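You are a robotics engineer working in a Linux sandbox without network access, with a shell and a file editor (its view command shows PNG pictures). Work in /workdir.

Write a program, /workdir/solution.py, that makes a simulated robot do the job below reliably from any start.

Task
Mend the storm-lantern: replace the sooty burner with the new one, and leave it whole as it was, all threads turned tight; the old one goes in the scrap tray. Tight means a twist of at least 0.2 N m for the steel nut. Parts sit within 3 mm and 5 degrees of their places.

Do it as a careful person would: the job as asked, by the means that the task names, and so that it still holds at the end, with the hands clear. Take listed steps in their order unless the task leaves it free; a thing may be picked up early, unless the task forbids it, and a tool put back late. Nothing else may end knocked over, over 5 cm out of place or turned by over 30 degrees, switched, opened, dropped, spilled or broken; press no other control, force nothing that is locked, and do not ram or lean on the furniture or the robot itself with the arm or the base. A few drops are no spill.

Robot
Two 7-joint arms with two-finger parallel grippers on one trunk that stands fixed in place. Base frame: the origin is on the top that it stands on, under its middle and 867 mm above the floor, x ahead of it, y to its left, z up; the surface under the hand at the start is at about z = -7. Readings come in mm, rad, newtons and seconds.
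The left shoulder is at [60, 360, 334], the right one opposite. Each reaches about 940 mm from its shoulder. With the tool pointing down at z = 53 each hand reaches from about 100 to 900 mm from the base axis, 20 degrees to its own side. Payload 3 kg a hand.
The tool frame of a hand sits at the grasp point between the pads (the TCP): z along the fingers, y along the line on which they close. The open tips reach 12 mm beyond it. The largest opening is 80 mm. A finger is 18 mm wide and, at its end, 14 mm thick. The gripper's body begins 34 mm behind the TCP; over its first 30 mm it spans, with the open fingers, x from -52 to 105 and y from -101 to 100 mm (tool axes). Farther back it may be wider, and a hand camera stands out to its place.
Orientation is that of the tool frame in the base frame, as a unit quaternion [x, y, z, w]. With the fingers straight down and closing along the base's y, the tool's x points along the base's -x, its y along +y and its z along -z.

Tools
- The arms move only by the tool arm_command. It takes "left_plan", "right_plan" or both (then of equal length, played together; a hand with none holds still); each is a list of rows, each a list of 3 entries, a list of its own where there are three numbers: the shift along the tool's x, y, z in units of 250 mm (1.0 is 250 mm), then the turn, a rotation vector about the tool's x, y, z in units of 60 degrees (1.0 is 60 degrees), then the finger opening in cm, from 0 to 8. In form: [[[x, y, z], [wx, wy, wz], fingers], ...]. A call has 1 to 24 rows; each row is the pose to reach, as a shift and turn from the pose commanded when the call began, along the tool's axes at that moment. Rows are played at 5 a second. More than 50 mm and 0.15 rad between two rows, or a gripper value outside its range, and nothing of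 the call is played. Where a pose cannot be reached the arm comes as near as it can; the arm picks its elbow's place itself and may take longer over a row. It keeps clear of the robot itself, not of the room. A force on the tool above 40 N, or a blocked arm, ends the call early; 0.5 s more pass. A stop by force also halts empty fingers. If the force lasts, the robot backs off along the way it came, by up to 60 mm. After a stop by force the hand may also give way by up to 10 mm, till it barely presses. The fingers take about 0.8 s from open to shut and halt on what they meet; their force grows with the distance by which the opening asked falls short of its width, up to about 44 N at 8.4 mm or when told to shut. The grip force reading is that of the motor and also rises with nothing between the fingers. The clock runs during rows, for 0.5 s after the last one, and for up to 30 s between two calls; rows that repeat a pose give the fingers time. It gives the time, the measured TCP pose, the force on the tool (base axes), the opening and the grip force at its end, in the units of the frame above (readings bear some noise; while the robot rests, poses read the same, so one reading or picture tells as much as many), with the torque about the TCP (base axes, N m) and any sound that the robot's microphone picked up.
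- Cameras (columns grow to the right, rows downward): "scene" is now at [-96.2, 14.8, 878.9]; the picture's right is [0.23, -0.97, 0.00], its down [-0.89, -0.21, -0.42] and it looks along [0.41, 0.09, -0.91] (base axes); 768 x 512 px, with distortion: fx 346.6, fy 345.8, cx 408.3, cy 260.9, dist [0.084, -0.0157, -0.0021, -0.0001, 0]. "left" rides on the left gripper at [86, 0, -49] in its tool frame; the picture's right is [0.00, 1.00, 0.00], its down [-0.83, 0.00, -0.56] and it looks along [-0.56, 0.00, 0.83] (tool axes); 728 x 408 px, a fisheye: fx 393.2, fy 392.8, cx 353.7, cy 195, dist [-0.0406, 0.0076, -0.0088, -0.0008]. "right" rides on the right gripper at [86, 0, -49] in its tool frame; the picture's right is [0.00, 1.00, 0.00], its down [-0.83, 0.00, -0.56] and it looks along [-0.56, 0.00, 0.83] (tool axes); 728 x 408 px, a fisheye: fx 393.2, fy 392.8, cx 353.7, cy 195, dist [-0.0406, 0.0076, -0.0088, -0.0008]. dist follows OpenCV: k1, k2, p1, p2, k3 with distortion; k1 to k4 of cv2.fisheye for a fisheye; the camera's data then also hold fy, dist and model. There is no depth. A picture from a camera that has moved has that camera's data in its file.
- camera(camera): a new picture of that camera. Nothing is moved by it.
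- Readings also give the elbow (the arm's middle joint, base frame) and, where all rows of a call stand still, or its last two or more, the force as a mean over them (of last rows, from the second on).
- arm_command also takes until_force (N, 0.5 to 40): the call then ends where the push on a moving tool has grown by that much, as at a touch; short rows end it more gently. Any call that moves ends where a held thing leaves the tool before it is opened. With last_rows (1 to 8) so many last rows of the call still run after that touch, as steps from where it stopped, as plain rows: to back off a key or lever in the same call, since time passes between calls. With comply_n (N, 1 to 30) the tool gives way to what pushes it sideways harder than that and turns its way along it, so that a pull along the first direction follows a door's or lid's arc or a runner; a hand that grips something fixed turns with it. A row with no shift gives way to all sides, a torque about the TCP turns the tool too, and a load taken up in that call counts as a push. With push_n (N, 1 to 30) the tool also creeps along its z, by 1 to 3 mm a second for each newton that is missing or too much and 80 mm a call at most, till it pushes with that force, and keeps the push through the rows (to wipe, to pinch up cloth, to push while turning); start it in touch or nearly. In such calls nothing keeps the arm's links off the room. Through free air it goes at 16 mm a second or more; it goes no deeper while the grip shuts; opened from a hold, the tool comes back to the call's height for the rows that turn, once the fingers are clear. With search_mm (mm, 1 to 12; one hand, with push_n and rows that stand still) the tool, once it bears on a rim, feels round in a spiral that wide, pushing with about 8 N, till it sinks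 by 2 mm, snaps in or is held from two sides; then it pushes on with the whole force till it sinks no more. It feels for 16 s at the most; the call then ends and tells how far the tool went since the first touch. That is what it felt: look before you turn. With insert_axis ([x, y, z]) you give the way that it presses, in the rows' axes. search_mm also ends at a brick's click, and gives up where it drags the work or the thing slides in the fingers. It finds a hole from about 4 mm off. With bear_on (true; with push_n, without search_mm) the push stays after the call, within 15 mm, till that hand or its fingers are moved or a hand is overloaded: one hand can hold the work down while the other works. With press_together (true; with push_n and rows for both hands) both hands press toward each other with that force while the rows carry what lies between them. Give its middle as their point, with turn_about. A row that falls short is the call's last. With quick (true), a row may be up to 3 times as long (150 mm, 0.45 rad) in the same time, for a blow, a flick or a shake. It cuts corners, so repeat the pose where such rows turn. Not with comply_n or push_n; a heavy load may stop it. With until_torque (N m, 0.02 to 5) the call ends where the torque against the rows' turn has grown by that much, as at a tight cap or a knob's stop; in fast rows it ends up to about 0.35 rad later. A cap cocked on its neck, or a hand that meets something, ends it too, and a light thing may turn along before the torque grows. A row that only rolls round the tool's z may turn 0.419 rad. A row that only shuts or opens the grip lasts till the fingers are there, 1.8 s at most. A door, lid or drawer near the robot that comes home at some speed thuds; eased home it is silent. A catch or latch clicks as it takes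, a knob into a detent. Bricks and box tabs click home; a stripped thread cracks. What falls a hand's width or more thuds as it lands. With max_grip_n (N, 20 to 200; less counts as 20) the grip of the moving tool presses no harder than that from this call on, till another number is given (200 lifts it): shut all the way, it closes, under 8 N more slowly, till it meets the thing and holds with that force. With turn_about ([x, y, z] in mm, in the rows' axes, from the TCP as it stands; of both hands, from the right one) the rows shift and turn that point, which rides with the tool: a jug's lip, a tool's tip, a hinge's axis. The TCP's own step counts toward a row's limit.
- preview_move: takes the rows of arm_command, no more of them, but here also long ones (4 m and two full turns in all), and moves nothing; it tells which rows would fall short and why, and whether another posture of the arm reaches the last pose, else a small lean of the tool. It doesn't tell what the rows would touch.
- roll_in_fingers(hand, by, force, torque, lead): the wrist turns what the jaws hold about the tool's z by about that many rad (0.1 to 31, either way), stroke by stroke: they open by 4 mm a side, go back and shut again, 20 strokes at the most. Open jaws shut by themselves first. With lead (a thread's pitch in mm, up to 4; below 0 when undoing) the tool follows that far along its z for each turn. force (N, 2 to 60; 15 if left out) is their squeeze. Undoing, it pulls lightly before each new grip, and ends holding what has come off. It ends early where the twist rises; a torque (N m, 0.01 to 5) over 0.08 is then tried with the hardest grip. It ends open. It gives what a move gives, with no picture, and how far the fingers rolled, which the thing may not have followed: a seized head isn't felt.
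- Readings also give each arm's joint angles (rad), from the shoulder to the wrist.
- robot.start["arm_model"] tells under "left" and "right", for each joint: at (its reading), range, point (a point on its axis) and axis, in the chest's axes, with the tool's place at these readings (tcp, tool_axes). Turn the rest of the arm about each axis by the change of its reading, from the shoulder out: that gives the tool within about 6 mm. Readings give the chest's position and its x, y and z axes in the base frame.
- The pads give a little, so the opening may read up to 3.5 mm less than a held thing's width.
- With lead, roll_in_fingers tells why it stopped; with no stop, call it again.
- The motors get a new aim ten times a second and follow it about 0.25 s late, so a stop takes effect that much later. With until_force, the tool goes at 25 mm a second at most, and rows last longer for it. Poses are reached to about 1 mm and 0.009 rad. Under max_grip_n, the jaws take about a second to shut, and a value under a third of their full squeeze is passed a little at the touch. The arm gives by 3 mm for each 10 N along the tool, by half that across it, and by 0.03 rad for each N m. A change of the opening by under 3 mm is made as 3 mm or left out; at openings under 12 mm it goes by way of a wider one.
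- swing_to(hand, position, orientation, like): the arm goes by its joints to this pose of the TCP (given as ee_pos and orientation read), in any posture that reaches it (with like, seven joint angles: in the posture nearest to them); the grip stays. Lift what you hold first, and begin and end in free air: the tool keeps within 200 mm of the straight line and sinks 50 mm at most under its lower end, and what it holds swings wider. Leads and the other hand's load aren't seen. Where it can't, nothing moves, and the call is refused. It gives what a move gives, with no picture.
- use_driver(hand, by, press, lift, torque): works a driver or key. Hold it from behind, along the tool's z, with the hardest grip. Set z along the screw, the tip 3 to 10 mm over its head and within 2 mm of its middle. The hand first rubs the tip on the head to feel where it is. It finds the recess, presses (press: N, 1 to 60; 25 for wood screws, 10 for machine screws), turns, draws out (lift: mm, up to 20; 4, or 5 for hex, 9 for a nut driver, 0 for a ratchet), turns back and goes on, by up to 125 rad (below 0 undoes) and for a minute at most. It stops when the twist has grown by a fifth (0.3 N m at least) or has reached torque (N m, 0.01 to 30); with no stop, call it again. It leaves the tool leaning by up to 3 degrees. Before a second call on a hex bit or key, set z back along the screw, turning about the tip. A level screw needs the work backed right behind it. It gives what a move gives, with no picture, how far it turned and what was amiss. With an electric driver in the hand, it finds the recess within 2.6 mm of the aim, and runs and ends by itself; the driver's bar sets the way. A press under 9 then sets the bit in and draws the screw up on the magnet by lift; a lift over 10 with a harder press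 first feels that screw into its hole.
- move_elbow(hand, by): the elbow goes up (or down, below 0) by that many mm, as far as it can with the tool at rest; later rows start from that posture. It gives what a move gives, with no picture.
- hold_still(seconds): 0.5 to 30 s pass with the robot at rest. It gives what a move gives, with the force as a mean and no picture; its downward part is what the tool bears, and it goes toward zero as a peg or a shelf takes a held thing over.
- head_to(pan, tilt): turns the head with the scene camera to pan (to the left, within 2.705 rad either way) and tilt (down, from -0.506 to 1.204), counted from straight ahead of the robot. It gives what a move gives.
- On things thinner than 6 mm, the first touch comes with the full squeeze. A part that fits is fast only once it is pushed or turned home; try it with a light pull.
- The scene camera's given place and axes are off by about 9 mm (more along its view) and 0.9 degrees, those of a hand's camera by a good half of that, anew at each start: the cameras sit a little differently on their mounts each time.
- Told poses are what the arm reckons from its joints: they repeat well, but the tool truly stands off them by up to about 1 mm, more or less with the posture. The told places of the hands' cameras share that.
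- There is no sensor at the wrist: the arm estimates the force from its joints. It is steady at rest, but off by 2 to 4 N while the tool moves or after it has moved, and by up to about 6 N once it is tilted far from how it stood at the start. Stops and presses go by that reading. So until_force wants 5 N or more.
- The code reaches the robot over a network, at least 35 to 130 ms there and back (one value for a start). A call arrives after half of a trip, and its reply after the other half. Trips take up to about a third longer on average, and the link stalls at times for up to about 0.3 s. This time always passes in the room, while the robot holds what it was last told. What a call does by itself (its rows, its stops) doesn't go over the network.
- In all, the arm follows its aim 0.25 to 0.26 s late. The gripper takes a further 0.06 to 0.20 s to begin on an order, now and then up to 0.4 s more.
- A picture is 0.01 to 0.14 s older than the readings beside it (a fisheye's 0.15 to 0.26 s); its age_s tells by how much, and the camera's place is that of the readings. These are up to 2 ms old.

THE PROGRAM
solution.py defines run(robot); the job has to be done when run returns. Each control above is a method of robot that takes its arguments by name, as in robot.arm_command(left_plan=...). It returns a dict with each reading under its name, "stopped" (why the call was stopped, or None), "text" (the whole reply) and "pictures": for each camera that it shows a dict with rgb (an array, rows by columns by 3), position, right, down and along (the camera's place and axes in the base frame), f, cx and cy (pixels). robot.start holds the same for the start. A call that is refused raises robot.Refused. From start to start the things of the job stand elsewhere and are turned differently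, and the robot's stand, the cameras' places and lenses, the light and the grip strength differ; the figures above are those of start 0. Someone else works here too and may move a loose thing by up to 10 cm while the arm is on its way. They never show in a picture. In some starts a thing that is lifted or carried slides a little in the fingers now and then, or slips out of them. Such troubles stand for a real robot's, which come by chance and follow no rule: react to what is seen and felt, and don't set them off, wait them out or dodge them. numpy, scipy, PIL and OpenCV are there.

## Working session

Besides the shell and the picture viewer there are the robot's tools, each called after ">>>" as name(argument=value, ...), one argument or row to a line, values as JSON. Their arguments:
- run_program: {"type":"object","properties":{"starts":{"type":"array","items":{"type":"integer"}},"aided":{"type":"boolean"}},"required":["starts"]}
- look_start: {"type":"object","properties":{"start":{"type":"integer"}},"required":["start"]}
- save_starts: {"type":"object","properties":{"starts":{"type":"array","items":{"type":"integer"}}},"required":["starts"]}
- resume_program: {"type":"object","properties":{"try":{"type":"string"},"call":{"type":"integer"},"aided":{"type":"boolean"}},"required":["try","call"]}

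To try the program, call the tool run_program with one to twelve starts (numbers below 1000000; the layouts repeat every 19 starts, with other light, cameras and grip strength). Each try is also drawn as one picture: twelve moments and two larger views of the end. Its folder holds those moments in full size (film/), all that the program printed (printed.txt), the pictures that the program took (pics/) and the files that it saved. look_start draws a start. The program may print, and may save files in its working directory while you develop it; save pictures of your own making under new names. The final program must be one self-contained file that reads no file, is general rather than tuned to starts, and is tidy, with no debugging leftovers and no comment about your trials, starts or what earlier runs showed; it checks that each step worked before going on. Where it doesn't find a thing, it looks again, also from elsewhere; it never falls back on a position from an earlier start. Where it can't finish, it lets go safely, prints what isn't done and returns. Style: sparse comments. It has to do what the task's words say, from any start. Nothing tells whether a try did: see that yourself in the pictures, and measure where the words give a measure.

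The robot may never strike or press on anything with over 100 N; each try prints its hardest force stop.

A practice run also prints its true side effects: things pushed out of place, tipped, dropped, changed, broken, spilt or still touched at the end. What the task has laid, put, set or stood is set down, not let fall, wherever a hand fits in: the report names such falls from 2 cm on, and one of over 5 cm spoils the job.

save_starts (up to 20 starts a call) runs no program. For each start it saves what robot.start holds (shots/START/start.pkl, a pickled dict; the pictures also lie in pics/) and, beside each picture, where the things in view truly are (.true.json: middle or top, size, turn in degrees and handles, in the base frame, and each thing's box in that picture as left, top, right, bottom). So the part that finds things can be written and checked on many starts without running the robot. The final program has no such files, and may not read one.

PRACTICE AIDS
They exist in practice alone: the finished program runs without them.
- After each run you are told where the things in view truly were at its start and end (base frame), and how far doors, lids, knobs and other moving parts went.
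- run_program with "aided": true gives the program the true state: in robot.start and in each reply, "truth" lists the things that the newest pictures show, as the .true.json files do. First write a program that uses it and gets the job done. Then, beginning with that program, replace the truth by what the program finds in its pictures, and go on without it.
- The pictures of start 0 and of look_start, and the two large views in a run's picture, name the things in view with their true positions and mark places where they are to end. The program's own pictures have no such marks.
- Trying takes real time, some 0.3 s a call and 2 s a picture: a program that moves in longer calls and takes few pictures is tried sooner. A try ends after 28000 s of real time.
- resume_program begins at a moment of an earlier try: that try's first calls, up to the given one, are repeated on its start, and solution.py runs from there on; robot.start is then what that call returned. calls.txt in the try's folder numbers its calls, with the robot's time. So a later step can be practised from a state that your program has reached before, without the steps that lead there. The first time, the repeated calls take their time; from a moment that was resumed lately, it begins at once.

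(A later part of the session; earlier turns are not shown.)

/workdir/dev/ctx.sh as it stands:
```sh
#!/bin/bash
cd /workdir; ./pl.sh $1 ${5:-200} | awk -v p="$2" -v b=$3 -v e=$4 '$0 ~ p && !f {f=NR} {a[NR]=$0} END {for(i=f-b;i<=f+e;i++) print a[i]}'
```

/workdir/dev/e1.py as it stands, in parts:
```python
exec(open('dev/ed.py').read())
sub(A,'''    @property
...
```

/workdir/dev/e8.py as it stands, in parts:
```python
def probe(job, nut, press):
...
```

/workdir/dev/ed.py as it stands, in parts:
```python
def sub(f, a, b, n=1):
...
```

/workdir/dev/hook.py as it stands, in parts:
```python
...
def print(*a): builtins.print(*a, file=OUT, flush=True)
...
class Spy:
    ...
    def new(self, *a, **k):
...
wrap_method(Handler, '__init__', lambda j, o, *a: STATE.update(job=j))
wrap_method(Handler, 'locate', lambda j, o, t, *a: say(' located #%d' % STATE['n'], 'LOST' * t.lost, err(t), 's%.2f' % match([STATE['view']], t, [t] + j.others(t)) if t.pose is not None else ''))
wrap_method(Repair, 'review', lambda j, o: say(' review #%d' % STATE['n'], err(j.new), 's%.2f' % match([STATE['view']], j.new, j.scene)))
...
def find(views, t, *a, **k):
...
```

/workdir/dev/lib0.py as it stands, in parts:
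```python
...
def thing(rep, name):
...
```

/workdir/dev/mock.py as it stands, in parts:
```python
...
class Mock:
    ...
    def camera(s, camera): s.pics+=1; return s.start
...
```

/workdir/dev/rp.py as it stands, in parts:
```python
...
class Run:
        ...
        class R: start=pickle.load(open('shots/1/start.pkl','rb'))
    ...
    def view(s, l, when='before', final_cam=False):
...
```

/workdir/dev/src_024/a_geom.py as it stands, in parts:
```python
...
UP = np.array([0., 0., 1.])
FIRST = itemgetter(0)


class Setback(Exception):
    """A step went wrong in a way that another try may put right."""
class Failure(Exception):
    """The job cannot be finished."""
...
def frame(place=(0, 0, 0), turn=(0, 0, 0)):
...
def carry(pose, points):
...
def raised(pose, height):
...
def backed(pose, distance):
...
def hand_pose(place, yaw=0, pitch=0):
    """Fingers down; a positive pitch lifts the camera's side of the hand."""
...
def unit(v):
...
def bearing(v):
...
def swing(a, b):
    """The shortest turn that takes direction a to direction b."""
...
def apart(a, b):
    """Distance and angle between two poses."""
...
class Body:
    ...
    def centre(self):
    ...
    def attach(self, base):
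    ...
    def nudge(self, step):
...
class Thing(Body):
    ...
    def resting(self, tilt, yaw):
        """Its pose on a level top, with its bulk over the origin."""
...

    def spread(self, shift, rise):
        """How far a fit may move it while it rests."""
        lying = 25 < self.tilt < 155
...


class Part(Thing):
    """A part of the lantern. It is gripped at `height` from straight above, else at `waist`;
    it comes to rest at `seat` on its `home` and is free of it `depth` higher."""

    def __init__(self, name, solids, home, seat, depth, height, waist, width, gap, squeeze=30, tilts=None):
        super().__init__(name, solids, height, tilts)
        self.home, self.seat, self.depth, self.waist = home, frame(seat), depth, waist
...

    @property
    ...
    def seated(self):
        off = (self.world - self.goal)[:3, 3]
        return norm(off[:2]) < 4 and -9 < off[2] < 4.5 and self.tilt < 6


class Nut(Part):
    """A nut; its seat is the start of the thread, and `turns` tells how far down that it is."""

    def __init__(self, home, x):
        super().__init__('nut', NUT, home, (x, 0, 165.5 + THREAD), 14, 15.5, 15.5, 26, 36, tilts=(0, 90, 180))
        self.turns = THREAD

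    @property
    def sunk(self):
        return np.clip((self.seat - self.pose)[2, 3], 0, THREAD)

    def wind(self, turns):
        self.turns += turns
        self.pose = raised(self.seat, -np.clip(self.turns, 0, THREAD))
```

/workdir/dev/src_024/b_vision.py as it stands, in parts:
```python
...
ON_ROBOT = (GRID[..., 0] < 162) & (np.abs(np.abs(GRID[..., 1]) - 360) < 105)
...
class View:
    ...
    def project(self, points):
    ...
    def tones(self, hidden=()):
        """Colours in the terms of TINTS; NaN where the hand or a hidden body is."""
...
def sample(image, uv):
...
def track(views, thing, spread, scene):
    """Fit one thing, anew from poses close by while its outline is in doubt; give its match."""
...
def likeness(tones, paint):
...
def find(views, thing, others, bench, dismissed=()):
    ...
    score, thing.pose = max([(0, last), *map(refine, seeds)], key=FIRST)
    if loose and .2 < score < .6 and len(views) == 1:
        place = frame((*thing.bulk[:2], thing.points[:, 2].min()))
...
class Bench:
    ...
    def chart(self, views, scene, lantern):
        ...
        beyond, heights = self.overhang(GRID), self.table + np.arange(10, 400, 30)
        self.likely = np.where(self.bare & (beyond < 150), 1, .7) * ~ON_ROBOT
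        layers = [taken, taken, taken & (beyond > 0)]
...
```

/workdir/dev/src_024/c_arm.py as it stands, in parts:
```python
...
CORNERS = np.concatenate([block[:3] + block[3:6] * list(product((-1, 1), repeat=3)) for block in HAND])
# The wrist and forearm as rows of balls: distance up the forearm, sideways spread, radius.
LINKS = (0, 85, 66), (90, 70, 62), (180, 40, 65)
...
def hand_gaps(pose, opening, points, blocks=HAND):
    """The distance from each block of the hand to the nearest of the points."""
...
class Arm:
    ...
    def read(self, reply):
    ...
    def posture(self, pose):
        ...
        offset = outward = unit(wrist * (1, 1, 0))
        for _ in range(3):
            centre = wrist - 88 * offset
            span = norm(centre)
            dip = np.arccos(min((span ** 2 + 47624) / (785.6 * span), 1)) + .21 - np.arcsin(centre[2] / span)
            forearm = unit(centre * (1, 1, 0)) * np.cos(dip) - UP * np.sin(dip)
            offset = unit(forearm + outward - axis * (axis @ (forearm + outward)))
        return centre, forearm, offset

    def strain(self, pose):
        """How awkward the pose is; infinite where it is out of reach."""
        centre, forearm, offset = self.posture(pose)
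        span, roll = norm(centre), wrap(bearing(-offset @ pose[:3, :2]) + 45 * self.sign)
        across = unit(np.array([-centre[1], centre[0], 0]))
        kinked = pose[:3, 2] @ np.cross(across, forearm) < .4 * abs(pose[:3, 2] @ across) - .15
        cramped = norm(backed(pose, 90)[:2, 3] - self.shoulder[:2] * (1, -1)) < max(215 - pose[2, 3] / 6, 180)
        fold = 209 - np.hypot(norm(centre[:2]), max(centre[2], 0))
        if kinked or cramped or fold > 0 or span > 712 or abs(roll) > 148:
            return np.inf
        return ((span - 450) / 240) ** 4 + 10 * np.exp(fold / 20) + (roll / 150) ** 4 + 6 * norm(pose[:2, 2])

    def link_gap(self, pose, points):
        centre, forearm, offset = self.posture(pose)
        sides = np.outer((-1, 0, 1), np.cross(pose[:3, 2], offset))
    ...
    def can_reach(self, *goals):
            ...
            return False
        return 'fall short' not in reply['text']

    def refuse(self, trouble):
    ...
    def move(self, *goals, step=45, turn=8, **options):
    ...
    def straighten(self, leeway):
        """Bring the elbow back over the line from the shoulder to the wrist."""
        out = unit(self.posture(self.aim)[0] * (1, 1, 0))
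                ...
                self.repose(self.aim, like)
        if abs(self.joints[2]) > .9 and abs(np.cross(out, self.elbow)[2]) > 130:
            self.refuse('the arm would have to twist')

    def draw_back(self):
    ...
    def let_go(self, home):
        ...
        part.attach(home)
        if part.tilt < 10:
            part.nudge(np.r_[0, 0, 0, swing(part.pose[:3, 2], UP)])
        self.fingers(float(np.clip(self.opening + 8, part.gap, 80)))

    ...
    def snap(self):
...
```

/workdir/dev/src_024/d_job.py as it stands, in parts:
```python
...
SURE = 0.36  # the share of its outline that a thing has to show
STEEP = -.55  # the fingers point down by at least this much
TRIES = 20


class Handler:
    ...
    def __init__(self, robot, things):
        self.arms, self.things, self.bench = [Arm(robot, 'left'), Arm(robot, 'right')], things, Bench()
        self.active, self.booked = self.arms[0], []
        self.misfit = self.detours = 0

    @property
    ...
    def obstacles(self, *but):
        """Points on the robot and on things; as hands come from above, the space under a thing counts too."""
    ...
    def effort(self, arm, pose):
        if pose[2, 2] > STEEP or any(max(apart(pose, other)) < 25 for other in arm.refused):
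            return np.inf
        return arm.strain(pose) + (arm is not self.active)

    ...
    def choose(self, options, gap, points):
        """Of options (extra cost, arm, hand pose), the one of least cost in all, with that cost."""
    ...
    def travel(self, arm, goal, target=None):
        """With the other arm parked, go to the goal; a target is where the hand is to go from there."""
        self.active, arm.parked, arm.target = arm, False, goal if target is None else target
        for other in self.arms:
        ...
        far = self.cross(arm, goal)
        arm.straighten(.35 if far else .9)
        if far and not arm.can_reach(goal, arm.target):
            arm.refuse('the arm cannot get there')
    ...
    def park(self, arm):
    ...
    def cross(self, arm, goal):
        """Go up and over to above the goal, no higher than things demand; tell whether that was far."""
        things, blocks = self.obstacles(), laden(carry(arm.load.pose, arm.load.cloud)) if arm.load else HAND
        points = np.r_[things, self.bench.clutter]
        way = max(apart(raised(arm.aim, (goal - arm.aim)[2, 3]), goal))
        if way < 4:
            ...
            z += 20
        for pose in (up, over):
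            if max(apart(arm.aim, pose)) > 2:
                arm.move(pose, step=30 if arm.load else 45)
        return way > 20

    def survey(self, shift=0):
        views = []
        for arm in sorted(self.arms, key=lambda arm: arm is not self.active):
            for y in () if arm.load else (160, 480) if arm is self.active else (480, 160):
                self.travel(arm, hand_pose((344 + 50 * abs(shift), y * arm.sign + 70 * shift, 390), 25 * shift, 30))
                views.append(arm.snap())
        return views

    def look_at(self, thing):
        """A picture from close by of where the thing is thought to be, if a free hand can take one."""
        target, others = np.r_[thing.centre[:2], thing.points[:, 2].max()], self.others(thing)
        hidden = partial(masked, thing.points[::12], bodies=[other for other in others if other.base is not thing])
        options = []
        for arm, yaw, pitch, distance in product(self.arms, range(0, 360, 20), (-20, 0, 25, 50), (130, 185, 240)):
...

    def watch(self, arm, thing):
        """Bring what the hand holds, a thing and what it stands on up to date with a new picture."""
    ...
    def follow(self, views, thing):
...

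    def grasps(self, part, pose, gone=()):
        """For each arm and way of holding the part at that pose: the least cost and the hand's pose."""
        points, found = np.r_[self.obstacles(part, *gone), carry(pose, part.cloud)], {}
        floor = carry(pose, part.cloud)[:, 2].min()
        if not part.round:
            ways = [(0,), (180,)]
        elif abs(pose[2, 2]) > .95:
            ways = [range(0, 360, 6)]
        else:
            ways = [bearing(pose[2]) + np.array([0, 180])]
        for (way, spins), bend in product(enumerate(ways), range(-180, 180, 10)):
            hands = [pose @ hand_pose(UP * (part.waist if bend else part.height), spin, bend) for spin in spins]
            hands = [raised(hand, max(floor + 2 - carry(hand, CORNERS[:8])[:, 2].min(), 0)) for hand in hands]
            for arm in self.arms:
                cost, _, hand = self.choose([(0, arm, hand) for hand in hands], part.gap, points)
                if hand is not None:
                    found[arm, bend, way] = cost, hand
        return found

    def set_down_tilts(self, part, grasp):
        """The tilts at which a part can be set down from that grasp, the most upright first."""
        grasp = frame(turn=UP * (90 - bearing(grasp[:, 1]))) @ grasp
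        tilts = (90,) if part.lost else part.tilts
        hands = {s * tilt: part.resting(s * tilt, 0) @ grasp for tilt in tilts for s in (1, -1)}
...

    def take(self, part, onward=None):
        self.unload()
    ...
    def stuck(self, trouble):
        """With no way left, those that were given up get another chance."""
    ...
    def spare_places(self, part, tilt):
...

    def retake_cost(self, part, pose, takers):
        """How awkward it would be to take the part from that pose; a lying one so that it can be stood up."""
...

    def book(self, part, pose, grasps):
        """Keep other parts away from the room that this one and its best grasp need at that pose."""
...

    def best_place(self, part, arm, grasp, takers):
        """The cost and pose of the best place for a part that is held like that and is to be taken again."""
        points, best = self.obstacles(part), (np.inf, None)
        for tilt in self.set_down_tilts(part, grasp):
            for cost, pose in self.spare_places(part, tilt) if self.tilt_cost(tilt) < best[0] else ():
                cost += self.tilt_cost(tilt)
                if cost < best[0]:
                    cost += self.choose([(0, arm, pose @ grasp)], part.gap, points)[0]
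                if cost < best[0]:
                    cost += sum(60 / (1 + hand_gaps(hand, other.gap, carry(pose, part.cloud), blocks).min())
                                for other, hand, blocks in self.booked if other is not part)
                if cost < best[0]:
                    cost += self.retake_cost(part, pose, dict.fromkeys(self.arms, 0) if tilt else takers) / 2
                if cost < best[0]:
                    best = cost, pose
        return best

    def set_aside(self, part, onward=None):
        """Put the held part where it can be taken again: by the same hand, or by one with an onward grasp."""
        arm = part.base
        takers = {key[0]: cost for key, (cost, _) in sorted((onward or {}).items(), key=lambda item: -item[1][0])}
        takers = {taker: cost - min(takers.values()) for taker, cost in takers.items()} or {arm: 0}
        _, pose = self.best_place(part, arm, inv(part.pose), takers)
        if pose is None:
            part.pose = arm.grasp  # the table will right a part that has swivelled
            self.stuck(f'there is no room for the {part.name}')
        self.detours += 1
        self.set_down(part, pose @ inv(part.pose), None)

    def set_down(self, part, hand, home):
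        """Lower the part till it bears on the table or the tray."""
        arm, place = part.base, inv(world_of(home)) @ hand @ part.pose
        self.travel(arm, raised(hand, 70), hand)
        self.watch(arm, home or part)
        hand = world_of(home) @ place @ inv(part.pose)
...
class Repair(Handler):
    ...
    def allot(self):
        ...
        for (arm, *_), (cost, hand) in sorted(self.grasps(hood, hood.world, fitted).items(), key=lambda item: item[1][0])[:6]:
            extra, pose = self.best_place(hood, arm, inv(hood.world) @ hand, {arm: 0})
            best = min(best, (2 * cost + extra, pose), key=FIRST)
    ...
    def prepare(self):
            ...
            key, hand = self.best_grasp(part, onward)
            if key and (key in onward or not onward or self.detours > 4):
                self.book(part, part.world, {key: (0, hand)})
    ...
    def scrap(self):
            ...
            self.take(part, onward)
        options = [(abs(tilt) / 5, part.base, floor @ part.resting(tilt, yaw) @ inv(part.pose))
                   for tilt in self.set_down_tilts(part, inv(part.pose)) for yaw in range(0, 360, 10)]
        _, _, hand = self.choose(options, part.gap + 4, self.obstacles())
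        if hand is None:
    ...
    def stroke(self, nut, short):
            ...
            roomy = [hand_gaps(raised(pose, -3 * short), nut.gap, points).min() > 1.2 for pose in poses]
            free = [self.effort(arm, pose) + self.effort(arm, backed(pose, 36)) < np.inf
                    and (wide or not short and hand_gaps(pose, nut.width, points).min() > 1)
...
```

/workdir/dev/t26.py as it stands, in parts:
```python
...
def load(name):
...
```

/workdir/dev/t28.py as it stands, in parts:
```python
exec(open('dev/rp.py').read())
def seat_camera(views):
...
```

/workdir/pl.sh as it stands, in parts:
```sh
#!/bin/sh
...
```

>>> run_program(
  starts=[1,2],
  aided=true,
)

```text
start 1: the program ran to its end; ended at 62 s after 459 calls; force stops 0; side effects: none; picture: runs/025_start1/film.png
truly, at the start (base frame, mm): red lantern tank middle [248.0, -30.0, 99.0], turned -102.0 degrees; new burner middle [302.0, 185.0, 29.0], turned -39.0 degrees; glass chimney middle [248.0, -30.0, 110.0], turned -102.0 degrees; red lantern hood middle [248.0, -30.0, 179.0], turned -102.0 degrees; steel nut middle [259.0, 24.0, 179.0], turned -102.0 degrees; steel nut middle [237.0, -84.0, 179.0], turned -102.0 degrees; sooty burner middle [248.0, -30.0, 68.0], turned -102.0 degrees; scrap top [240.0, -207.0, 10.0], turned -110.0 degrees; filter tap middle [615.0, -541.0, 185.0], turned to 0.0 degrees (shut 0.0, open 90.0); nut cracker lever middle [660.0, 17.0, 204.0], turned to -75.0 degrees (shut -75.0, open 4.0); soda maker head middle [746.0, -306.0, 323.0], turned to 80.0 degrees (shut 0.0, open 80.0); pressing cup middle [647.0, 287.0, 199.0], slid to 82.0 (shut 0.0, open 82.0); filter top middle [754.0, -526.0, 347.0], turned -84.0 degrees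; mug middle [472.0, -463.0, 43.0], turned -64.0 degrees; soda bottle middle [569.0, -204.0, 97.0], turned -84.0 degrees; gas button middle [801.0, -300.0, 332.0], slid to -0.0 (shut 0.0, open 5.0)
truly, at the end (base frame, mm): red lantern tank middle [248.0, -30.0, 99.0], turned -102.0 degrees; new burner middle [302.0, 185.0, 29.0], turned -39.0 degrees; glass chimney middle [248.0, -30.0, 110.0], turned -102.0 degrees; red lantern hood middle [248.0, -30.0, 179.0], turned -102.0 degrees; steel nut middle [259.0, 24.0, 179.0], turned -102.0 degrees; steel nut middle [237.0, -84.0, 179.0], turned -102.0 degrees; sooty burner middle [248.0, -30.0, 68.0], turned -102.0 degrees; scrap top [240.0, -207.0, 10.0], turned -110.0 degrees; burner stand middle [282.0, 117.0, 14.0], turned -90.0 degrees; orange half middle [389.0, 320.0, 28.0], turned -84.0 degrees; orange half middle [458.0, 289.0, 28.0], turned -84.0 degrees; round serving board middle [432.0, 324.0, 4.0], turned -84.0 degrees; pressing cup middle [647.0, 287.0, 199.0], slid to 82.0 (shut 0.0, open 82.0); nut cracker lever middle [660.0, 17.0, 204.0], turned to -75.0 degrees (shut -75.0, open 4.0); orange half middle [450.0, 364.0, 28.0], turned -84.0 degrees; tumbler middle [601.0, 151.0, 40.0], turned -84.0 degrees
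truly, parts that move: filter tap turns from 0 (shut) to 90 (open) degrees: 0 at the start, 0 to 0 on the way, 0 at the end; nut cracker lever turns from -75 (shut) to 4 (open) degrees: -75 at the start, -75 to -75 on the way, -75 at the end; soda maker head turns from 0 (shut) to 80 (open) degrees: 80 at the start, 80 to 80 on the way, 80 at the end; pressing cup slides from 0 (shut) to 82 (open) mm: 82 at the start, 82 to 82 on the way, 82 at the end; gas button slides from 0 (shut) to 5 (open) mm: -0 at the start, -0 to -0 on the way, -0 at the end

start 2: the program ran to its end; ended at 42 s after 460 calls; force stops 0; side effects: none; picture: runs/025_start2/film.png
truly, at the start (base frame, mm): red lantern tank middle [234.0, -166.0, 98.0], turned -130.0 degrees; new burner middle [218.0, 16.0, 28.0], turned 145.0 degrees; glass chimney middle [234.0, -166.0, 109.0], turned -130.0 degrees; red lantern hood middle [234.0, -166.0, 178.0], turned -130.0 degrees; steel nut middle [270.0, -123.0, 178.0], turned -130.0 degrees; steel nut middle [199.0, -208.0, 178.0], turned -130.0 degrees; sooty burner middle [234.0, -166.0, 67.0], turned -130.0 degrees; scrap top [276.0, -361.0, 9.0], turned -88.0 degrees; nut cracker lever middle [675.0, -1.0, 202.0], turned to -75.0 degrees (shut -75.0, open 4.0); filter tap middle [613.0, -557.0, 183.0], turned to 0.0 degrees (shut 0.0, open 90.0); water jug middle [432.0, -660.0, 71.0], turned 64.0 degrees; filter top middle [753.0, -546.0, 346.0], turned -86.0 degrees; wind-up lamp switch middle [577.0, -740.0, 129.0], turned to -11.0 degrees (shut -11.0, open 11.0); mug middle [472.0, -474.0, 42.0], turned -66.0 degrees; soda bottle middle [577.0, -219.0, 96.0], turned -86.0 degrees; pressing cup middle [671.0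, 270.0, 198.0], slid to 82.0 (shut 0.0, open 82.0)
truly, at the end (base frame, mm): red lantern tank middle [234.0, -166.0, 98.0], turned -130.0 degrees; new burner middle [218.0, 16.0, 28.0], turned 145.0 degrees; glass chimney middle [234.0, -166.0, 109.0], turned -130.0 degrees; red lantern hood middle [234.0, -166.0, 178.0], turned -130.0 degrees; steel nut middle [270.0, -123.0, 178.0], turned -130.0 degrees; steel nut middle [199.0, -208.0, 178.0], turned -130.0 degrees; sooty burner middle [234.0, -166.0, 67.0], turned -130.0 degrees; scrap top [276.0, -361.0, 9.0], turned -88.0 degrees; burner stand middle [264.0, 84.0, 12.0], turned -88.0 degrees; orange half middle [413.0, 310.0, 27.0], turned -86.0 degrees; orange half middle [481.0, 278.0, 27.0], turned -86.0 degrees; round serving board middle [457.0, 314.0, 2.0], turned -86.0 degrees; orange half middle [476.0, 353.0, 27.0], turned -86.0 degrees; pressing cup middle [671.0, 270.0, 198.0], slid to 82.0 (shut 0.0, open 82.0); nut cracker lever middle [675.0, -1.0, 202.0], turned to -75.0 degrees (shut -75.0, open 4.0); tumbler middle [621.0, 136.0, 39.0], turned -86.0 degrees
truly, parts that move: nut cracker lever turns from -75 (shut) to 4 (open) degrees: -75 at the start, -75 to -75 on the way, -75 at the end; filter tap turns from 0 (shut) to 90 (open) degrees: 0 at the start, 0 to 0 on the way, 0 at the end; wind-up lamp switch turns from -11 (shut) to 11 (open) degrees: -11 at the start, -11 to -11 on the way, -11 at the end; pressing cup slides from 0 (shut) to 82 (open) mm: 82 at the start, 82 to 82 on the way, 82 at the end
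```

```bash
cd /workdir && cat > dev/t40.py <<'E'
exec(open('dev/rp.py').read())
import re, collections
D=sum((pickle.load(open(f'runs/025_start{s}/probe.pkl','rb')) for s in (1,2)),[])
r=Run('024_start72'); R=r.job.arms[1]
print(collections.Counter(re.sub(r'[-\d.]+','N',t)[:130] for p,t in D).most_common(4))
print([t for p,t in D if 'short' in t][0][:600])
bad=np.array(['fall short' in t for p,t in D]); P=[p for p,t in D]
dd=np.array([norm(backed(p,90)[:2,3]-(60,360)) for p in P])
for lo in range(140,235,10): m=(dd>=lo)&(dd<lo+10); print(lo,m.sum(),'%.2f'%bad[m].mean(),end=' | ')
axis=np.array([(60,360,z) for z in range(0,450,10)],float)
G=np.array([np.r_[hand_gaps(p,80,axis)[[2,4,7]],R.link_gap(p,axis)] for p in P])
def dist(p,pts): return norm(carry(p,pts)[:,:2]-(60,360),axis=1).min()
F=np.array([[dist(p,[(0,y,-70) for y in (-80,0,80)]),dist(p,[(86,0,-54)]),dist(p,[(0,0,-150)]),dist(p,[(0,0,-250)]),dist(p,[(0,0,0)]),R.link_gap(p,axis)] for p in P])
print()
rng=np.random.default_rng(0); th=np.percentile(F,3,axis=0); e=lambda th:((F<th).any(1)!=bad).sum()
for k in range(20000):
    t=th+rng.normal(size=6)*10*(rng.random(6)<.4)
    if e(t)<=e(th): th=t
print(th,e(th),bad.sum(),len(bad),[((F<th)[:,k]&((F<th).sum(1)==1)).sum() for k in range(6)], 'old: false refuse',((dd<211)&~bad).sum(),'false ok',((dd>=211)&bad).sum())
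E
python3 dev/t40.py
```

```text
[('right hand would fall short: row N, N, N (row N: the arm would meet the other arm; short by N mm and N rad; no clear posture reach', 295), ('every row is in reach', 294), ("right hand would fall short: row N, N (row N: the arm would meet the robot's body; short by N mm and N rad; no clear posture reach", 150), ("right hand would fall short: row N (row N: the arm would meet the robot's body; short by N mm and N rad; no clear posture reaches ", 37)]
right hand would fall short: row 3, 4 (row 3: the arm would meet the robot's body; short by 50.0 mm and 0.0 rad; no clear posture reaches the last pose from here; it does with the tool turned by [0.489, 0.14, 0.087] rad about the base axes)
140 98 1.00 | 150 120 0.98 | 160 110 0.80 | 170 100 0.88 | 180 106 0.64 | 190 112 0.73 | 200 84 0.48 | 210 66 0.09 | 220 80 0.17 | 230 24 0.17 | 
[136.  159.  150.3 138.9 147.3  19.7] 76 606 900 [np.int64(230), np.int64(102), np.int64(2), np.int64(12), np.int64(4), np.int64(4)] old: false refuse 150 false ok 24
```

```bash
cd /workdir && cat >> dev/t40.py <<'E'
for y,x,th in product((70,80),(95,105),(146,152,158)):
    d=np.array([dist(p,[(0,y,-70),(0,-y,-70),(x,0,-54),(0,0,0),(0,0,-220)]) for p in P])
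    print(y,x,th,'false refuse',((d<th)&~bad).sum(),'false ok',((d>=th)&bad).sum())
E
sed -i 's/range(20000)/range(2)/' dev/t40.py; python3 dev/t40.py | tail -12
```

```text
70 95 146 false refuse 68 false ok 26
70 95 152 false refuse 102 false ok 20
70 95 158 false refuse 152 false ok 12
70 105 146 false refuse 68 false ok 24
70 105 152 false refuse 106 false ok 18
70 105 158 false refuse 152 false ok 12
80 95 146 false refuse 100 false ok 20
80 95 152 false refuse 142 false ok 12
80 95 158 false refuse 182 false ok 4
80 105 146 false refuse 100 false ok 20
80 105 152 false refuse 146 false ok 10
80 105 158 false refuse 182 false ok 4
```

```bash
cd /workdir && cat dev/ed.py; python3 - <<'E'
exec(open('dev/ed.py').read())
# --- shapes
sub(A,'''    def spread(self, shift, rise):''','''    def topple(self):
        """Let it fall into the nearest of its resting tilts."""
        floor, lean = self.points[:, 2].min(), swing(UP, self.pose[:3, 2])
        self.nudge(np.r_[0, 0, 0, unit(lean) * min(self.tilts, key=lambda tilt: abs(tilt - norm(lean))) - lean])
        self.pose = raised(self.pose, floor - self.points[:, 2].min())

    def spread(self, shift, rise):''')
sub(A,'''    it comes to rest at `seat` on its `home` and is free of it `depth` higher."""

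''','''    it comes to rest at `seat` on its `home` and is free of it `depth` higher."""
    leans = (0,)  # how far off a resting tilt it may be let go

''')
sub(A,'''tells how far down that it is."""

''','''tells how far down that it is."""
    leans = 0, 10, -10, 17, -17

''')
sub(A,'''        return norm(off[:2]) < 4 and -9 < off[2] < 4.5 and self.tilt < 6
''','''        return norm(off[:2]) < 4 and -9 < off[2] < 4.5 and self.tilt < 6

    def holds(self, pose, step):
        """The ways of holding it at that pose, each with the poses that the hand may have."""
        floor = carry(pose, self.cloud)[:, 2].min()
        if not self.round:
            sides = [(0,), (180,)]
        elif abs(pose[2, 2]) > .95:
            sides = [range(0, 360, step)]
        else:
            sides = [bearing(pose[2]) + np.array([0, 180])]
        for (side, spins), bend in product(enumerate(sides), range(-180, 180, 10)):
            hands = [pose @ hand_pose(UP * (self.waist if bend else self.height), spin, bend) for spin in spins]
            yield bend, side, [raised(hand, max(floor + 2 - carry(hand, CORNERS[:8])[:, 2].min(), 0))
                               for hand in hands if hand[2, 2] < STEEP]

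    def set_downs(self, grasp):
        """The tilts at which it can be left from that grasp, the most upright first, with the hand's pose by it."""
        grasp = frame(turn=UP * (90 - bearing(grasp[:, 1])) * self.round) @ grasp
        for tilt in dict.fromkeys(s * tilt for tilt in ((90,) if self.lost else self.tilts) for s in (1, -1)):
            for lean in self.leans:
                hand = self.resting(tilt + lean, 0) @ grasp
                if hand[2, 2] < STEEP and carry(hand, CORNERS)[:, 2].min() > 1.2:
                    yield tilt, inv(self.resting(tilt, 0)) @ hand
                    break

    def least_tilt(self, grasp):
        return next((abs(tilt) for tilt, _ in self.set_downs(grasp)), np.inf)
''')
sub(A,"FIRST = itemgetter(0)\n","FIRST = itemgetter(0)\nSTEEP = -.55  # the fingers point down by at least this much\n")
sub(D,"STEEP = -.55  # the fingers point down by at least this much\n","")
# --- arm
sub(C,'''        if part.tilt < 10:
            part.nudge(np.r_[0, 0, 0, swing(part.pose[:3, 2], UP)])
''','''        part.topple()
''')
sub(C,'''        cramped = norm(backed(pose, 90)[:2, 3] - self.shoulder[:2] * (1, -1)) < max(215 - pose[2, 3] / 6, 180)
        fold = 209 - np.hypot(norm(centre[:2]), max(centre[2], 0))
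        if kinked or cramped or fold > 0 or span > 712 or abs(roll) > 148:
            return np.inf
        return ((span - 450) / 240) ** 4 + 10 * np.exp(fold / 20) + (roll / 150) ** 4 + 6 * norm(pose[:2, 2])
''','''        fold = 209 - np.hypot(norm(centre[:2]), max(centre[2], 0))
        if kinked or fold > 0 or span > 712 or abs(roll) > 148:
            return np.inf
        room = norm(carry(pose, SPINE)[:, :2] - self.shoulder[:2] * (1, -1), axis=1)
        cramp = 0 if room[0] > max(215 - pose[2, 3] / 6, 180) else CRAMPED if room.min() > 146 else np.inf
        return ((span - 450) / 240) ** 4 + 10 * np.exp(fold / 20) + (roll / 150) ** 4 + 6 * norm(pose[:2, 2]) + cramp
''')
sub(C,'''# The wrist and forearm as rows''','''# Points of the hand that keep away from the other arm, and the cost of a pose that barely does.
SPINE, CRAMPED = ((0, 0, -90), (0, 0, 0), (0, 0, -220), (0, 70, -70), (0, -70, -70), (105, 0, -54)), 40
# The wrist and forearm as rows''')
sub(C,'''        """Bring the elbow back over the line from the shoulder to the wrist."""''','''        """Bring the elbow back over the line from the shoulder to the wrist; tell whether it is near that."""''')
sub(C,'''        if abs(self.joints[2]) > .9 and abs(np.cross(out, self.elbow)[2]) > 130:
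            self.refuse('the arm would have to twist')
''','''        return abs(self.joints[2]) < .9 or abs(np.cross(out, self.elbow)[2]) < 130
''')
# --- handler
sub(D,'''        arm.straighten(.35 if far else .9)
''','''        if not arm.straighten(.35 if far else .9):
            arm.refused.append(arm.target)
            self.park(arm)
            raise Setback('the arm would have to twist')
''')
sub(D,'''        for pose in (up, over):
            if max(apart(arm.aim, pose)) > 2:
                arm.move(pose, step=30 if arm.load else 45)
''','''        for pose in (up, over):
            if max(apart(arm.aim, pose)) > 2:
                arm.move(pose, step=30 if arm.load else 45)
            if pose is up and way > 60 and not parked:
                arm.straighten(.9)
''')
sub(D,"self.active, arm.parked, arm.target = arm, False, goal if target is None else target","self.active, arm.target = arm, goal if target is None else target")
sub(D,'''        points = np.r_[things, self.bench.clutter]
''','''        points, parked, arm.parked = np.r_[things, self.bench.clutter], arm.parked, False
''')
sub(D,'''        if pose[2, 2] > STEEP or any(max(apart(pose, other)) < 25 for other in arm.refused):
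            return np.inf
''','''        if pose[2, 2] > STEEP or pose[0, 3] - 150 * pose[0, 2] > FARTHEST:
            return np.inf
        if any(max(apart(pose, other)) < 25 for other in arm.refused):
            return np.inf
''')
sub(D,"TRIES = 20\n","FARTHEST = 460  # the wrists stay this side of the back of the table, which the looks do not chart\nTRIES = 20\n")
sub(D,'''        self.active, self.booked = self.arms[0], []
        self.misfit = self.detours = 0
''','''        self.active, self.booked, self.detours, self.misfit = self.arms[0], [], [], 0
''')
sub(D,"        self.detours = 0\n","        self.detours.clear()\n")
sub(D,"self.detours > 4","len(self.detours) > 4")
s=open(D).read()
def rep(s,a,b,new):
    i=s.index(a); k=s.index(b,i); return s[:i]+new+s[k:]
s=rep(s,"    def look_at(self, thing):","    def watch(self",'''    def look_at(self, thing, views=()):
        """Pictures from close by of where the thing is thought to be: these and, if it can be had, one from elsewhere."""
        target, others = np.r_[thing.centre[:2], thing.points[:, 2].max()], self.others(thing)
        hidden = partial(masked, thing.points[::12], bodies=[other for other in others if other.base is not thing])
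        options = []
        for arm, yaw, pitch, distance in product(self.arms, range(0, 360, 20), (-20, 0, 25, 50), (130, 185, 240)):
            pose = backed(hand_pose(target, yaw, pitch), distance)
            if not arm.load and self.effort(arm, pose) < CRAMPED:
                eye = (pose @ arm.camera.pose)[:3, 3]
                stale = any(unit(eye - target) @ unit(view.pose[:3, 3] - target) > .85 for view in views)
                options.append((distance / 30 + 15 * hidden(eye).mean() + 20 * stale, arm, pose))
        cost, arm, pose = self.choose(options, 80, self.obstacles(thing))
        if cost > 90:
            return list(views)
        arm.gap = 80
        self.travel(arm, pose)
        return [*views, arm.snap()]

    def confirm(self, thing, dismissed, enough):
        """Tell whether a close look finds the thing, or a second one if the first leaves a doubt."""
        views, score = [], SURE
        for _ in range(2):
            if SURE / 2 < score <= enough:
                views = self.look_at(thing, views)
                score = find(views, thing, self.others(thing), self.bench, dismissed) if views else 0
        return score > enough

    def locate(self, thing, views=None):
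        """Look for a thing where it was last, then all over the table; only a close look settles it."""
        thing.lost = True
        for shift in (0, 1, -1):
            dismissed = [thing.bulk] if thing.fumbles == 5 and not shift else []
            for _ in range(4):
                if thing.pose is not None:
                    place, seen = thing.bulk, self.confirm(thing, dismissed, SURE + .07 * (not shift))
                    if seen and norm(thing.bulk - place) < 60:
                        thing.lost = False
                        if isinstance(thing, Part) and thing.seated:
                            thing.attach(thing.home)
                        return
                    dismissed.append(place)
                    if seen:
                        continue
                views = views or self.survey(shift)
                if not find(views, thing, self.others(thing), self.bench, dismissed):
                    break
            views = None
        raise Failure(f'the {thing.name} was not found')

''')
s=rep(s,"    def grasps(self, part, pose, gone=()):","    def take(self",'''    def grasps(self, part, pose, gone=()):
        """For each arm and way of holding the part at that pose: the least cost and the hand's pose."""
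        points, found = np.r_[self.obstacles(part, *gone), carry(pose, part.cloud)], {}
        for (bend, side, hands), arm in product(part.holds(pose, 6), self.arms):
            cost, _, hand = self.choose([(0, arm, hand) for hand in hands], part.gap, points)
            if hand is not None:
                found[arm, bend, side] = cost, hand
        return found

    def tilt_cost(self, tilt):
        return (1.5 + len(self.detours)) * abs(tilt)

    def best_grasp(self, part, onward):
        """One of the onward grasps if that is handy, else one from which the part can be set down better."""
        options = [(np.inf, None, None)]
        detour = 20 + 8 * len(self.detours) + min((cost for cost, _ in onward.values()), default=0)
        for key, (cost, hand) in self.grasps(part, part.world).items():
            if key in onward:
                options.append((cost + onward[key][0], key, hand))
            options.append((cost + detour + self.tilt_cost(part.least_tilt(inv(part.world) @ hand)), key, hand))
        return min(options, key=FIRST)[1:]

''')
s=rep(s,"    def retake_cost(self","    def book(self",'''    def retakes(self, part, tilt, takers):
        """Costs, arms and grasps for taking the part again from that tilt; a lying one so that it can be stood up."""
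        rest = part.resting(tilt, 0)
        grasps = [inv(rest) @ hand for bend, _, hands in part.holds(rest, 45) for hand in hands
                  if (tilt or not bend) and carry(hand, CORNERS)[:, 2].min() > 1.2]
        tilts = [part.least_tilt(grasp) for grasp in grasps]
        return [(2 * (then - min(tilts)) + (0 if tilt else takers.get(arm, np.inf)), arm, grasp)
                for (then, grasp), arm in product(zip(tilts, grasps), self.arms) if then < max(abs(tilt), 1)]

''')
s=rep(s,"    def best_place(self","    def set_down(self",'''    def best_place(self, part, arm, grasp, takers):
        """The cost, pose and hand's pose of the best place for a part that is held like that and is to be taken again."""
        points, best = self.obstacles(part), (np.inf, None, None)
        for tilt, leaving in part.set_downs(grasp):
            if self.tilt_cost(tilt) > best[0]:
                break
            retakes = self.retakes(part, tilt, takers)
            for cost, pose in self.spare_places(part, tilt):
                cost += self.tilt_cost(tilt) + 40 * sum(max(apart(pose, used)) < 35 for used in self.detours)
                if cost < best[0]:
                    cost += self.choose([(0, arm, pose @ leaving)], part.gap, points)[0]
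                if cost < best[0]:
                    cost += sum(60 / (1 + hand_gaps(hand, other.gap, carry(pose, part.cloud), blocks).min())
                                for other, hand, blocks in self.booked if other is not part)
                if cost < best[0]:
                    options = [(extra, taker, pose @ hand) for extra, taker, hand in retakes]
                    cost += min(self.choose(options, part.gap, points)[0], 80 + 3 * abs(tilt)) / 2
                if cost < best[0]:
                    best = cost, pose, pose @ leaving
        return best

    def set_aside(self, part, onward=None):
        """Put the held part where it can be taken again: by the same hand, or by one with an onward grasp."""
        arm = part.base
        takers = {key[0]: cost for key, (cost, _) in sorted((onward or {}).items(), key=lambda item: -item[1][0])}
        takers = {taker: cost - min(takers.values()) for taker, cost in takers.items()} or {arm: 0}
        _, pose, hand = self.best_place(part, arm, inv(part.pose), takers)
        if pose is None:
            part.pose = arm.grasp  # the table will right a part that has swivelled
            self.stuck(f'there is no room for the {part.name}')
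        self.detours.append(pose)
        self.set_down(part, hand, None)

''')
open(D,'w').write(s)
sub(D,"extra, pose = self.best_place(hood","extra, pose, _ = self.best_place(hood")
sub(D,'''        options = [(abs(tilt) / 5, part.base, floor @ part.resting(tilt, yaw) @ inv(part.pose))
                   for tilt in self.set_down_tilts(part, inv(part.pose)) for yaw in range(0, 360, 10)]
''','''        options = [(abs(tilt) / 5, part.base, floor @ part.resting(tilt, yaw) @ leaving)
                   for tilt, leaving in part.set_downs(inv(part.pose)) for yaw in range(0, 360, 10)]
''')
sub(D,"self.effort(arm, backed(pose, 36)) < np.inf","self.effort(arm, backed(pose, 36)) < CRAMPED")
sub(D,'''        for _ in range(3):
            self.new.pose = self.new.seat
            views = self.look_at(self.new)
            if not views:
                return True
            self.follow(views, self.lantern)
            score = track(views, self.new, self.new.spread(1, 1), self.scene)
            wick = views[0].project(carry(self.new.world, [[self.new.solids[-1].middle - UP]]))
            if score + sample(likeness(views[0].tones(), 'steel'), wick).item() / 2 > .42:
                return True
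            self.active.refused.append(self.active.aim)
''','''        views = []
        for _ in range(3):
            self.new.pose = self.new.seat
            views = self.look_at(self.new, views)
            if not views:
                return True
            self.follow(views[-1:], self.lantern)
            score = track(views[-1:], self.new, self.new.spread(1, 1), self.scene)
            wick = views[-1].project(carry(self.new.world, [[self.new.solids[-1].middle - UP]]))
            if score + sample(likeness(views[-1].tones(), 'steel'), wick).item() / 2 > .42:
                return True
''')
sub(B,"self.likely = np.where(self.bare & (beyond < 150), 1, .7) * ~ON_ROBOT","self.likely = np.where(self.bare & (beyond < 150), 1, .7) * (~ON_ROBOT & (beyond < np.where(self.bare, 300, 180)))")
sub(B,"if loose and .2 < score < .6 and len(views) == 1:","if loose and .2 < score < .6 and len(views) < 3:")
s=open('dev/hook.py').read().replace("'LOST' * t.lost","'LOST' * bool(t.lost)"); open('dev/hook.py','w').write(s)
E
grep -n "set_down_tilts\|retake_cost\|detours" src/*.py; for s in 73 74; do dev/ctx.sh 024_start$s 'hand met' 4 4 190 | sed 's/gf.*elb/elb/'; echo; done; dev/ctx.sh 024_start71 'not where' 3 5 150;  dev/ctx.sh 024_start78 'not where' 3 5 150
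```

```text
def sub(f, a, b, n=1):
    s=open('src/'+f).read(); assert s.count(a)>=1,(f,a); assert n==0 or s.count(a)==n,(f,a,s.count(a)); open('src/'+f,'w').write(s.replace(a,b))
def block(f, start, end, new):
    s=open('src/'+f).read(); i=s.index(start); j=s.index(end,i+1) if end else len(s); open('src/'+f,'w').write(s[:i]+new+s[j:])
A,B,C,D='a_geom.py','b_vision.py','c_arm.py','d_job.py'
src/d_job.py:13:        self.active, self.booked, self.detours, self.misfit = self.arms[0], [], [], 0
src/d_job.py:222:    def set_down_tilts(self, part, grasp):
src/d_job.py:230:        return (1.5 + self.detours) * abs(tilt)
src/d_job.py:235:        detour = 20 + 8 * self.detours + min((cost for cost, _ in onward.values()), default=0)
src/d_job.py:239:            for tilt in self.set_down_tilts(part, inv(part.world) @ hand)[:1]:
src/d_job.py:333:    def retake_cost(self, part, pose, takers):
src/d_job.py:350:        for tilt in self.set_down_tilts(part, grasp):
src/d_job.py:359:                    cost += self.retake_cost(part, pose, dict.fromkeys(self.arms, 0) if tilt else takers) / 2
src/d_job.py:373:        self.detours += 1
src/d_job.py:450:        self.detours.clear()
src/d_job.py:532:            if key and (key in onward or not onward or len(self.detours) > 4):
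src/d_job.py:556:                   for tilt in self.set_down_tilts(part, inv(part.pose)) for yaw in range(0, 360, 10)]
 296.1 watch #152 l lantern at [292.9 371.6 97.] y83.9 t0 s0.71 | nut at [298.7 426.3 178.2] y83.9 t0 s0.64 rel [55. 0. 182.]
 303.6 grip #157 l [298.9 426.5 185.8] off [0.2 0.2 -0.4] yaw 10 lean 30 w 26.5 elb 659 nut at [298.7 426.3 178.2] y83.9 t0
 315.3 watch #163 l lantern at [292.8 371.4 97.] y83.8 t0 s0.70 | nut at [298.6 426.1 178.6] y83.8 t0 s0.63 rel [55. 0.1 182.4]
 318.7 #165 left [304.6 427.4 198.8] f [-0.6, 1.2, 0.9] [TOUCH
Trying again: the hand met something
 323.0 watch #169 l lantern at [292.9 371.5 96.9] y83.8 t0 s0.69 | nut at [298.8 426.2 178.3] y83.8 t0 s0.62 rel [55. 0.1 182.1]
 329.5 grip #173 l [298.5 426.1 186.] off [-0.3 -0.1 -0.3] yaw 38 lean 30 w 26.5 elb 658 nut at [298.8 426.2 178.3] y83.8 t0
 340.5 watch #179 l lantern at [292.9 371.9 97.] y84.0 t0 s0.68 | nut at [298.6 426.5 178.4] y84.0 t0 s0.62 rel [54.9 0.1 182.2]
 347.4 grip #184 l [298.5 426.6 186.8] off [-0.1 0.1 0.4] yaw 39 lean 30 w 26.0 elb 658 nut at [298.6 426.5 178.4] y84.0 t0

 860.6 watch #472 l lantern at [249.8 9. 92.5] y114.4 t0 s0.60 | nut at [227.7 58.1 179.1] y-73.5 t0 s0.75 rel [53.9 -0. 187.3]
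 867.8 grip #477 l [228.2 58.3 186.9] off [0.5 0.2 -0.2] yaw -5 lean 0 w 26.6 elb 654 nut at [227.7 58.1 179.1] y-73.5 t0
 877.4 watch #483 l lantern at [250.1 7.8 92.5] y113.7 t0 s0.64 | nut at [227.8 58. 178.4] y113.7 t0 s0.73 rel [54.9 0.2 186.6]
 882.5 #487 left [227.9 57.7 199.] f [1.0, -0.4, -1.0] [TOUCH
Trying again: the hand met something
 888.6 swing l [0.9 -0.5 0.2 2.8 0.1 0.9 0.6] [227 57 258] 
 889.8 watch #495 l lantern at [249.9 8.4 92.5] y114.0 t0 s0.65 | nut at [227.5 58.5 178.2] y114.0 t0 s0.78 rel [54.8 0.1 186.4]
 896.8 grip #500 l [227.5 58.5 186.4] off [-0. 0. 0.2] yaw -21 lean 0 w 26.3 elb 658 nut at [227.5 58.5 178.2] y114.0 t0
 906.5 watch #506 l lantern at [249.8 7.8 92.5] y113.5 t0 s0.63 | nut at [227.6 58.2 177.8] y113.5 t0 s0.74 rel [55.1 0.2 185.9]

 967.1 swing l [0.9 -0.5 0.1 2.9 0.1 0.8 -0.1] [219 80 219] 
 969.2 find #530 1 s0.64 nut at [194.5 136.1 15.4] y0.0 t0
 969.2 watch #530 l nut at [194.5 136.1 15.4] y0.0 t0 s0.64
Trying again: the nut is not where it was
 980.5 swing l [0.5 -0.5 -1.2 1.9 -0.4 1.5 0.1] [379 770 450] 
 990.5 find #538 1 s0.49 nut at [194.6 136.5 15.3] y0.0 t0
 990.5 located #538 nut at [194.6 136.5 15.3] y0.0 t0 s0.49
1000.7 watch #541 r nut at [194.5 136.9 14.9] y0.0 t0 s0.52
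1008.5 grip #546 r [194.8 136.9 22.7] off [0.3 -0. -0.2] yaw 72 lean 10 w 25.8 gf 27.3 f [-0.7 -1.3 -1.1] elb 559 nut at [194.5 136.9 14.9] y0.0 t0
1100.4 swing l [0.9 -0.5 0.2 2.9 0.2 0.7 -0.1] [199 60 199] 
1102.2 find #593 1 s0.60 nut at [205.8 5.1 15.4] y-0.0 t0
1102.2 watch #593 l nut at [205.8 5.1 15.4] y-0.0 t0 s0.81
Trying again: the nut is not where it was
1115.0 swing l [1.1 -0.4 0.1 2.7 0.1 0.9 0.1] [205 5 269] 
1116.6 find #600 1 s0.70 nut at [205.7 5.1 15.] y-0.0 t0
1116.6 located #600 nut at [205.7 5.1 15.] y-0.0 t0 s0.70
1124.4 watch #602 l nut at [205.6 4.4 14.5] y-0.0 t0 s0.75
1131.2 grip #607 l [205.6 4.6 22.3] off [-0. 0.2 -0.2] yaw -66 lean 0 w 26.2 gf 25.3 f [0.7 0.5 3.5] elb 605 nut at [205.6 4.4 14.5] y-0.0 t0Traceback (most recent call last):
  File "<stdin>", line 113, in <module>
FileNotFoundError: [Errno 2] No such file or directory: 'd_job.py'
```

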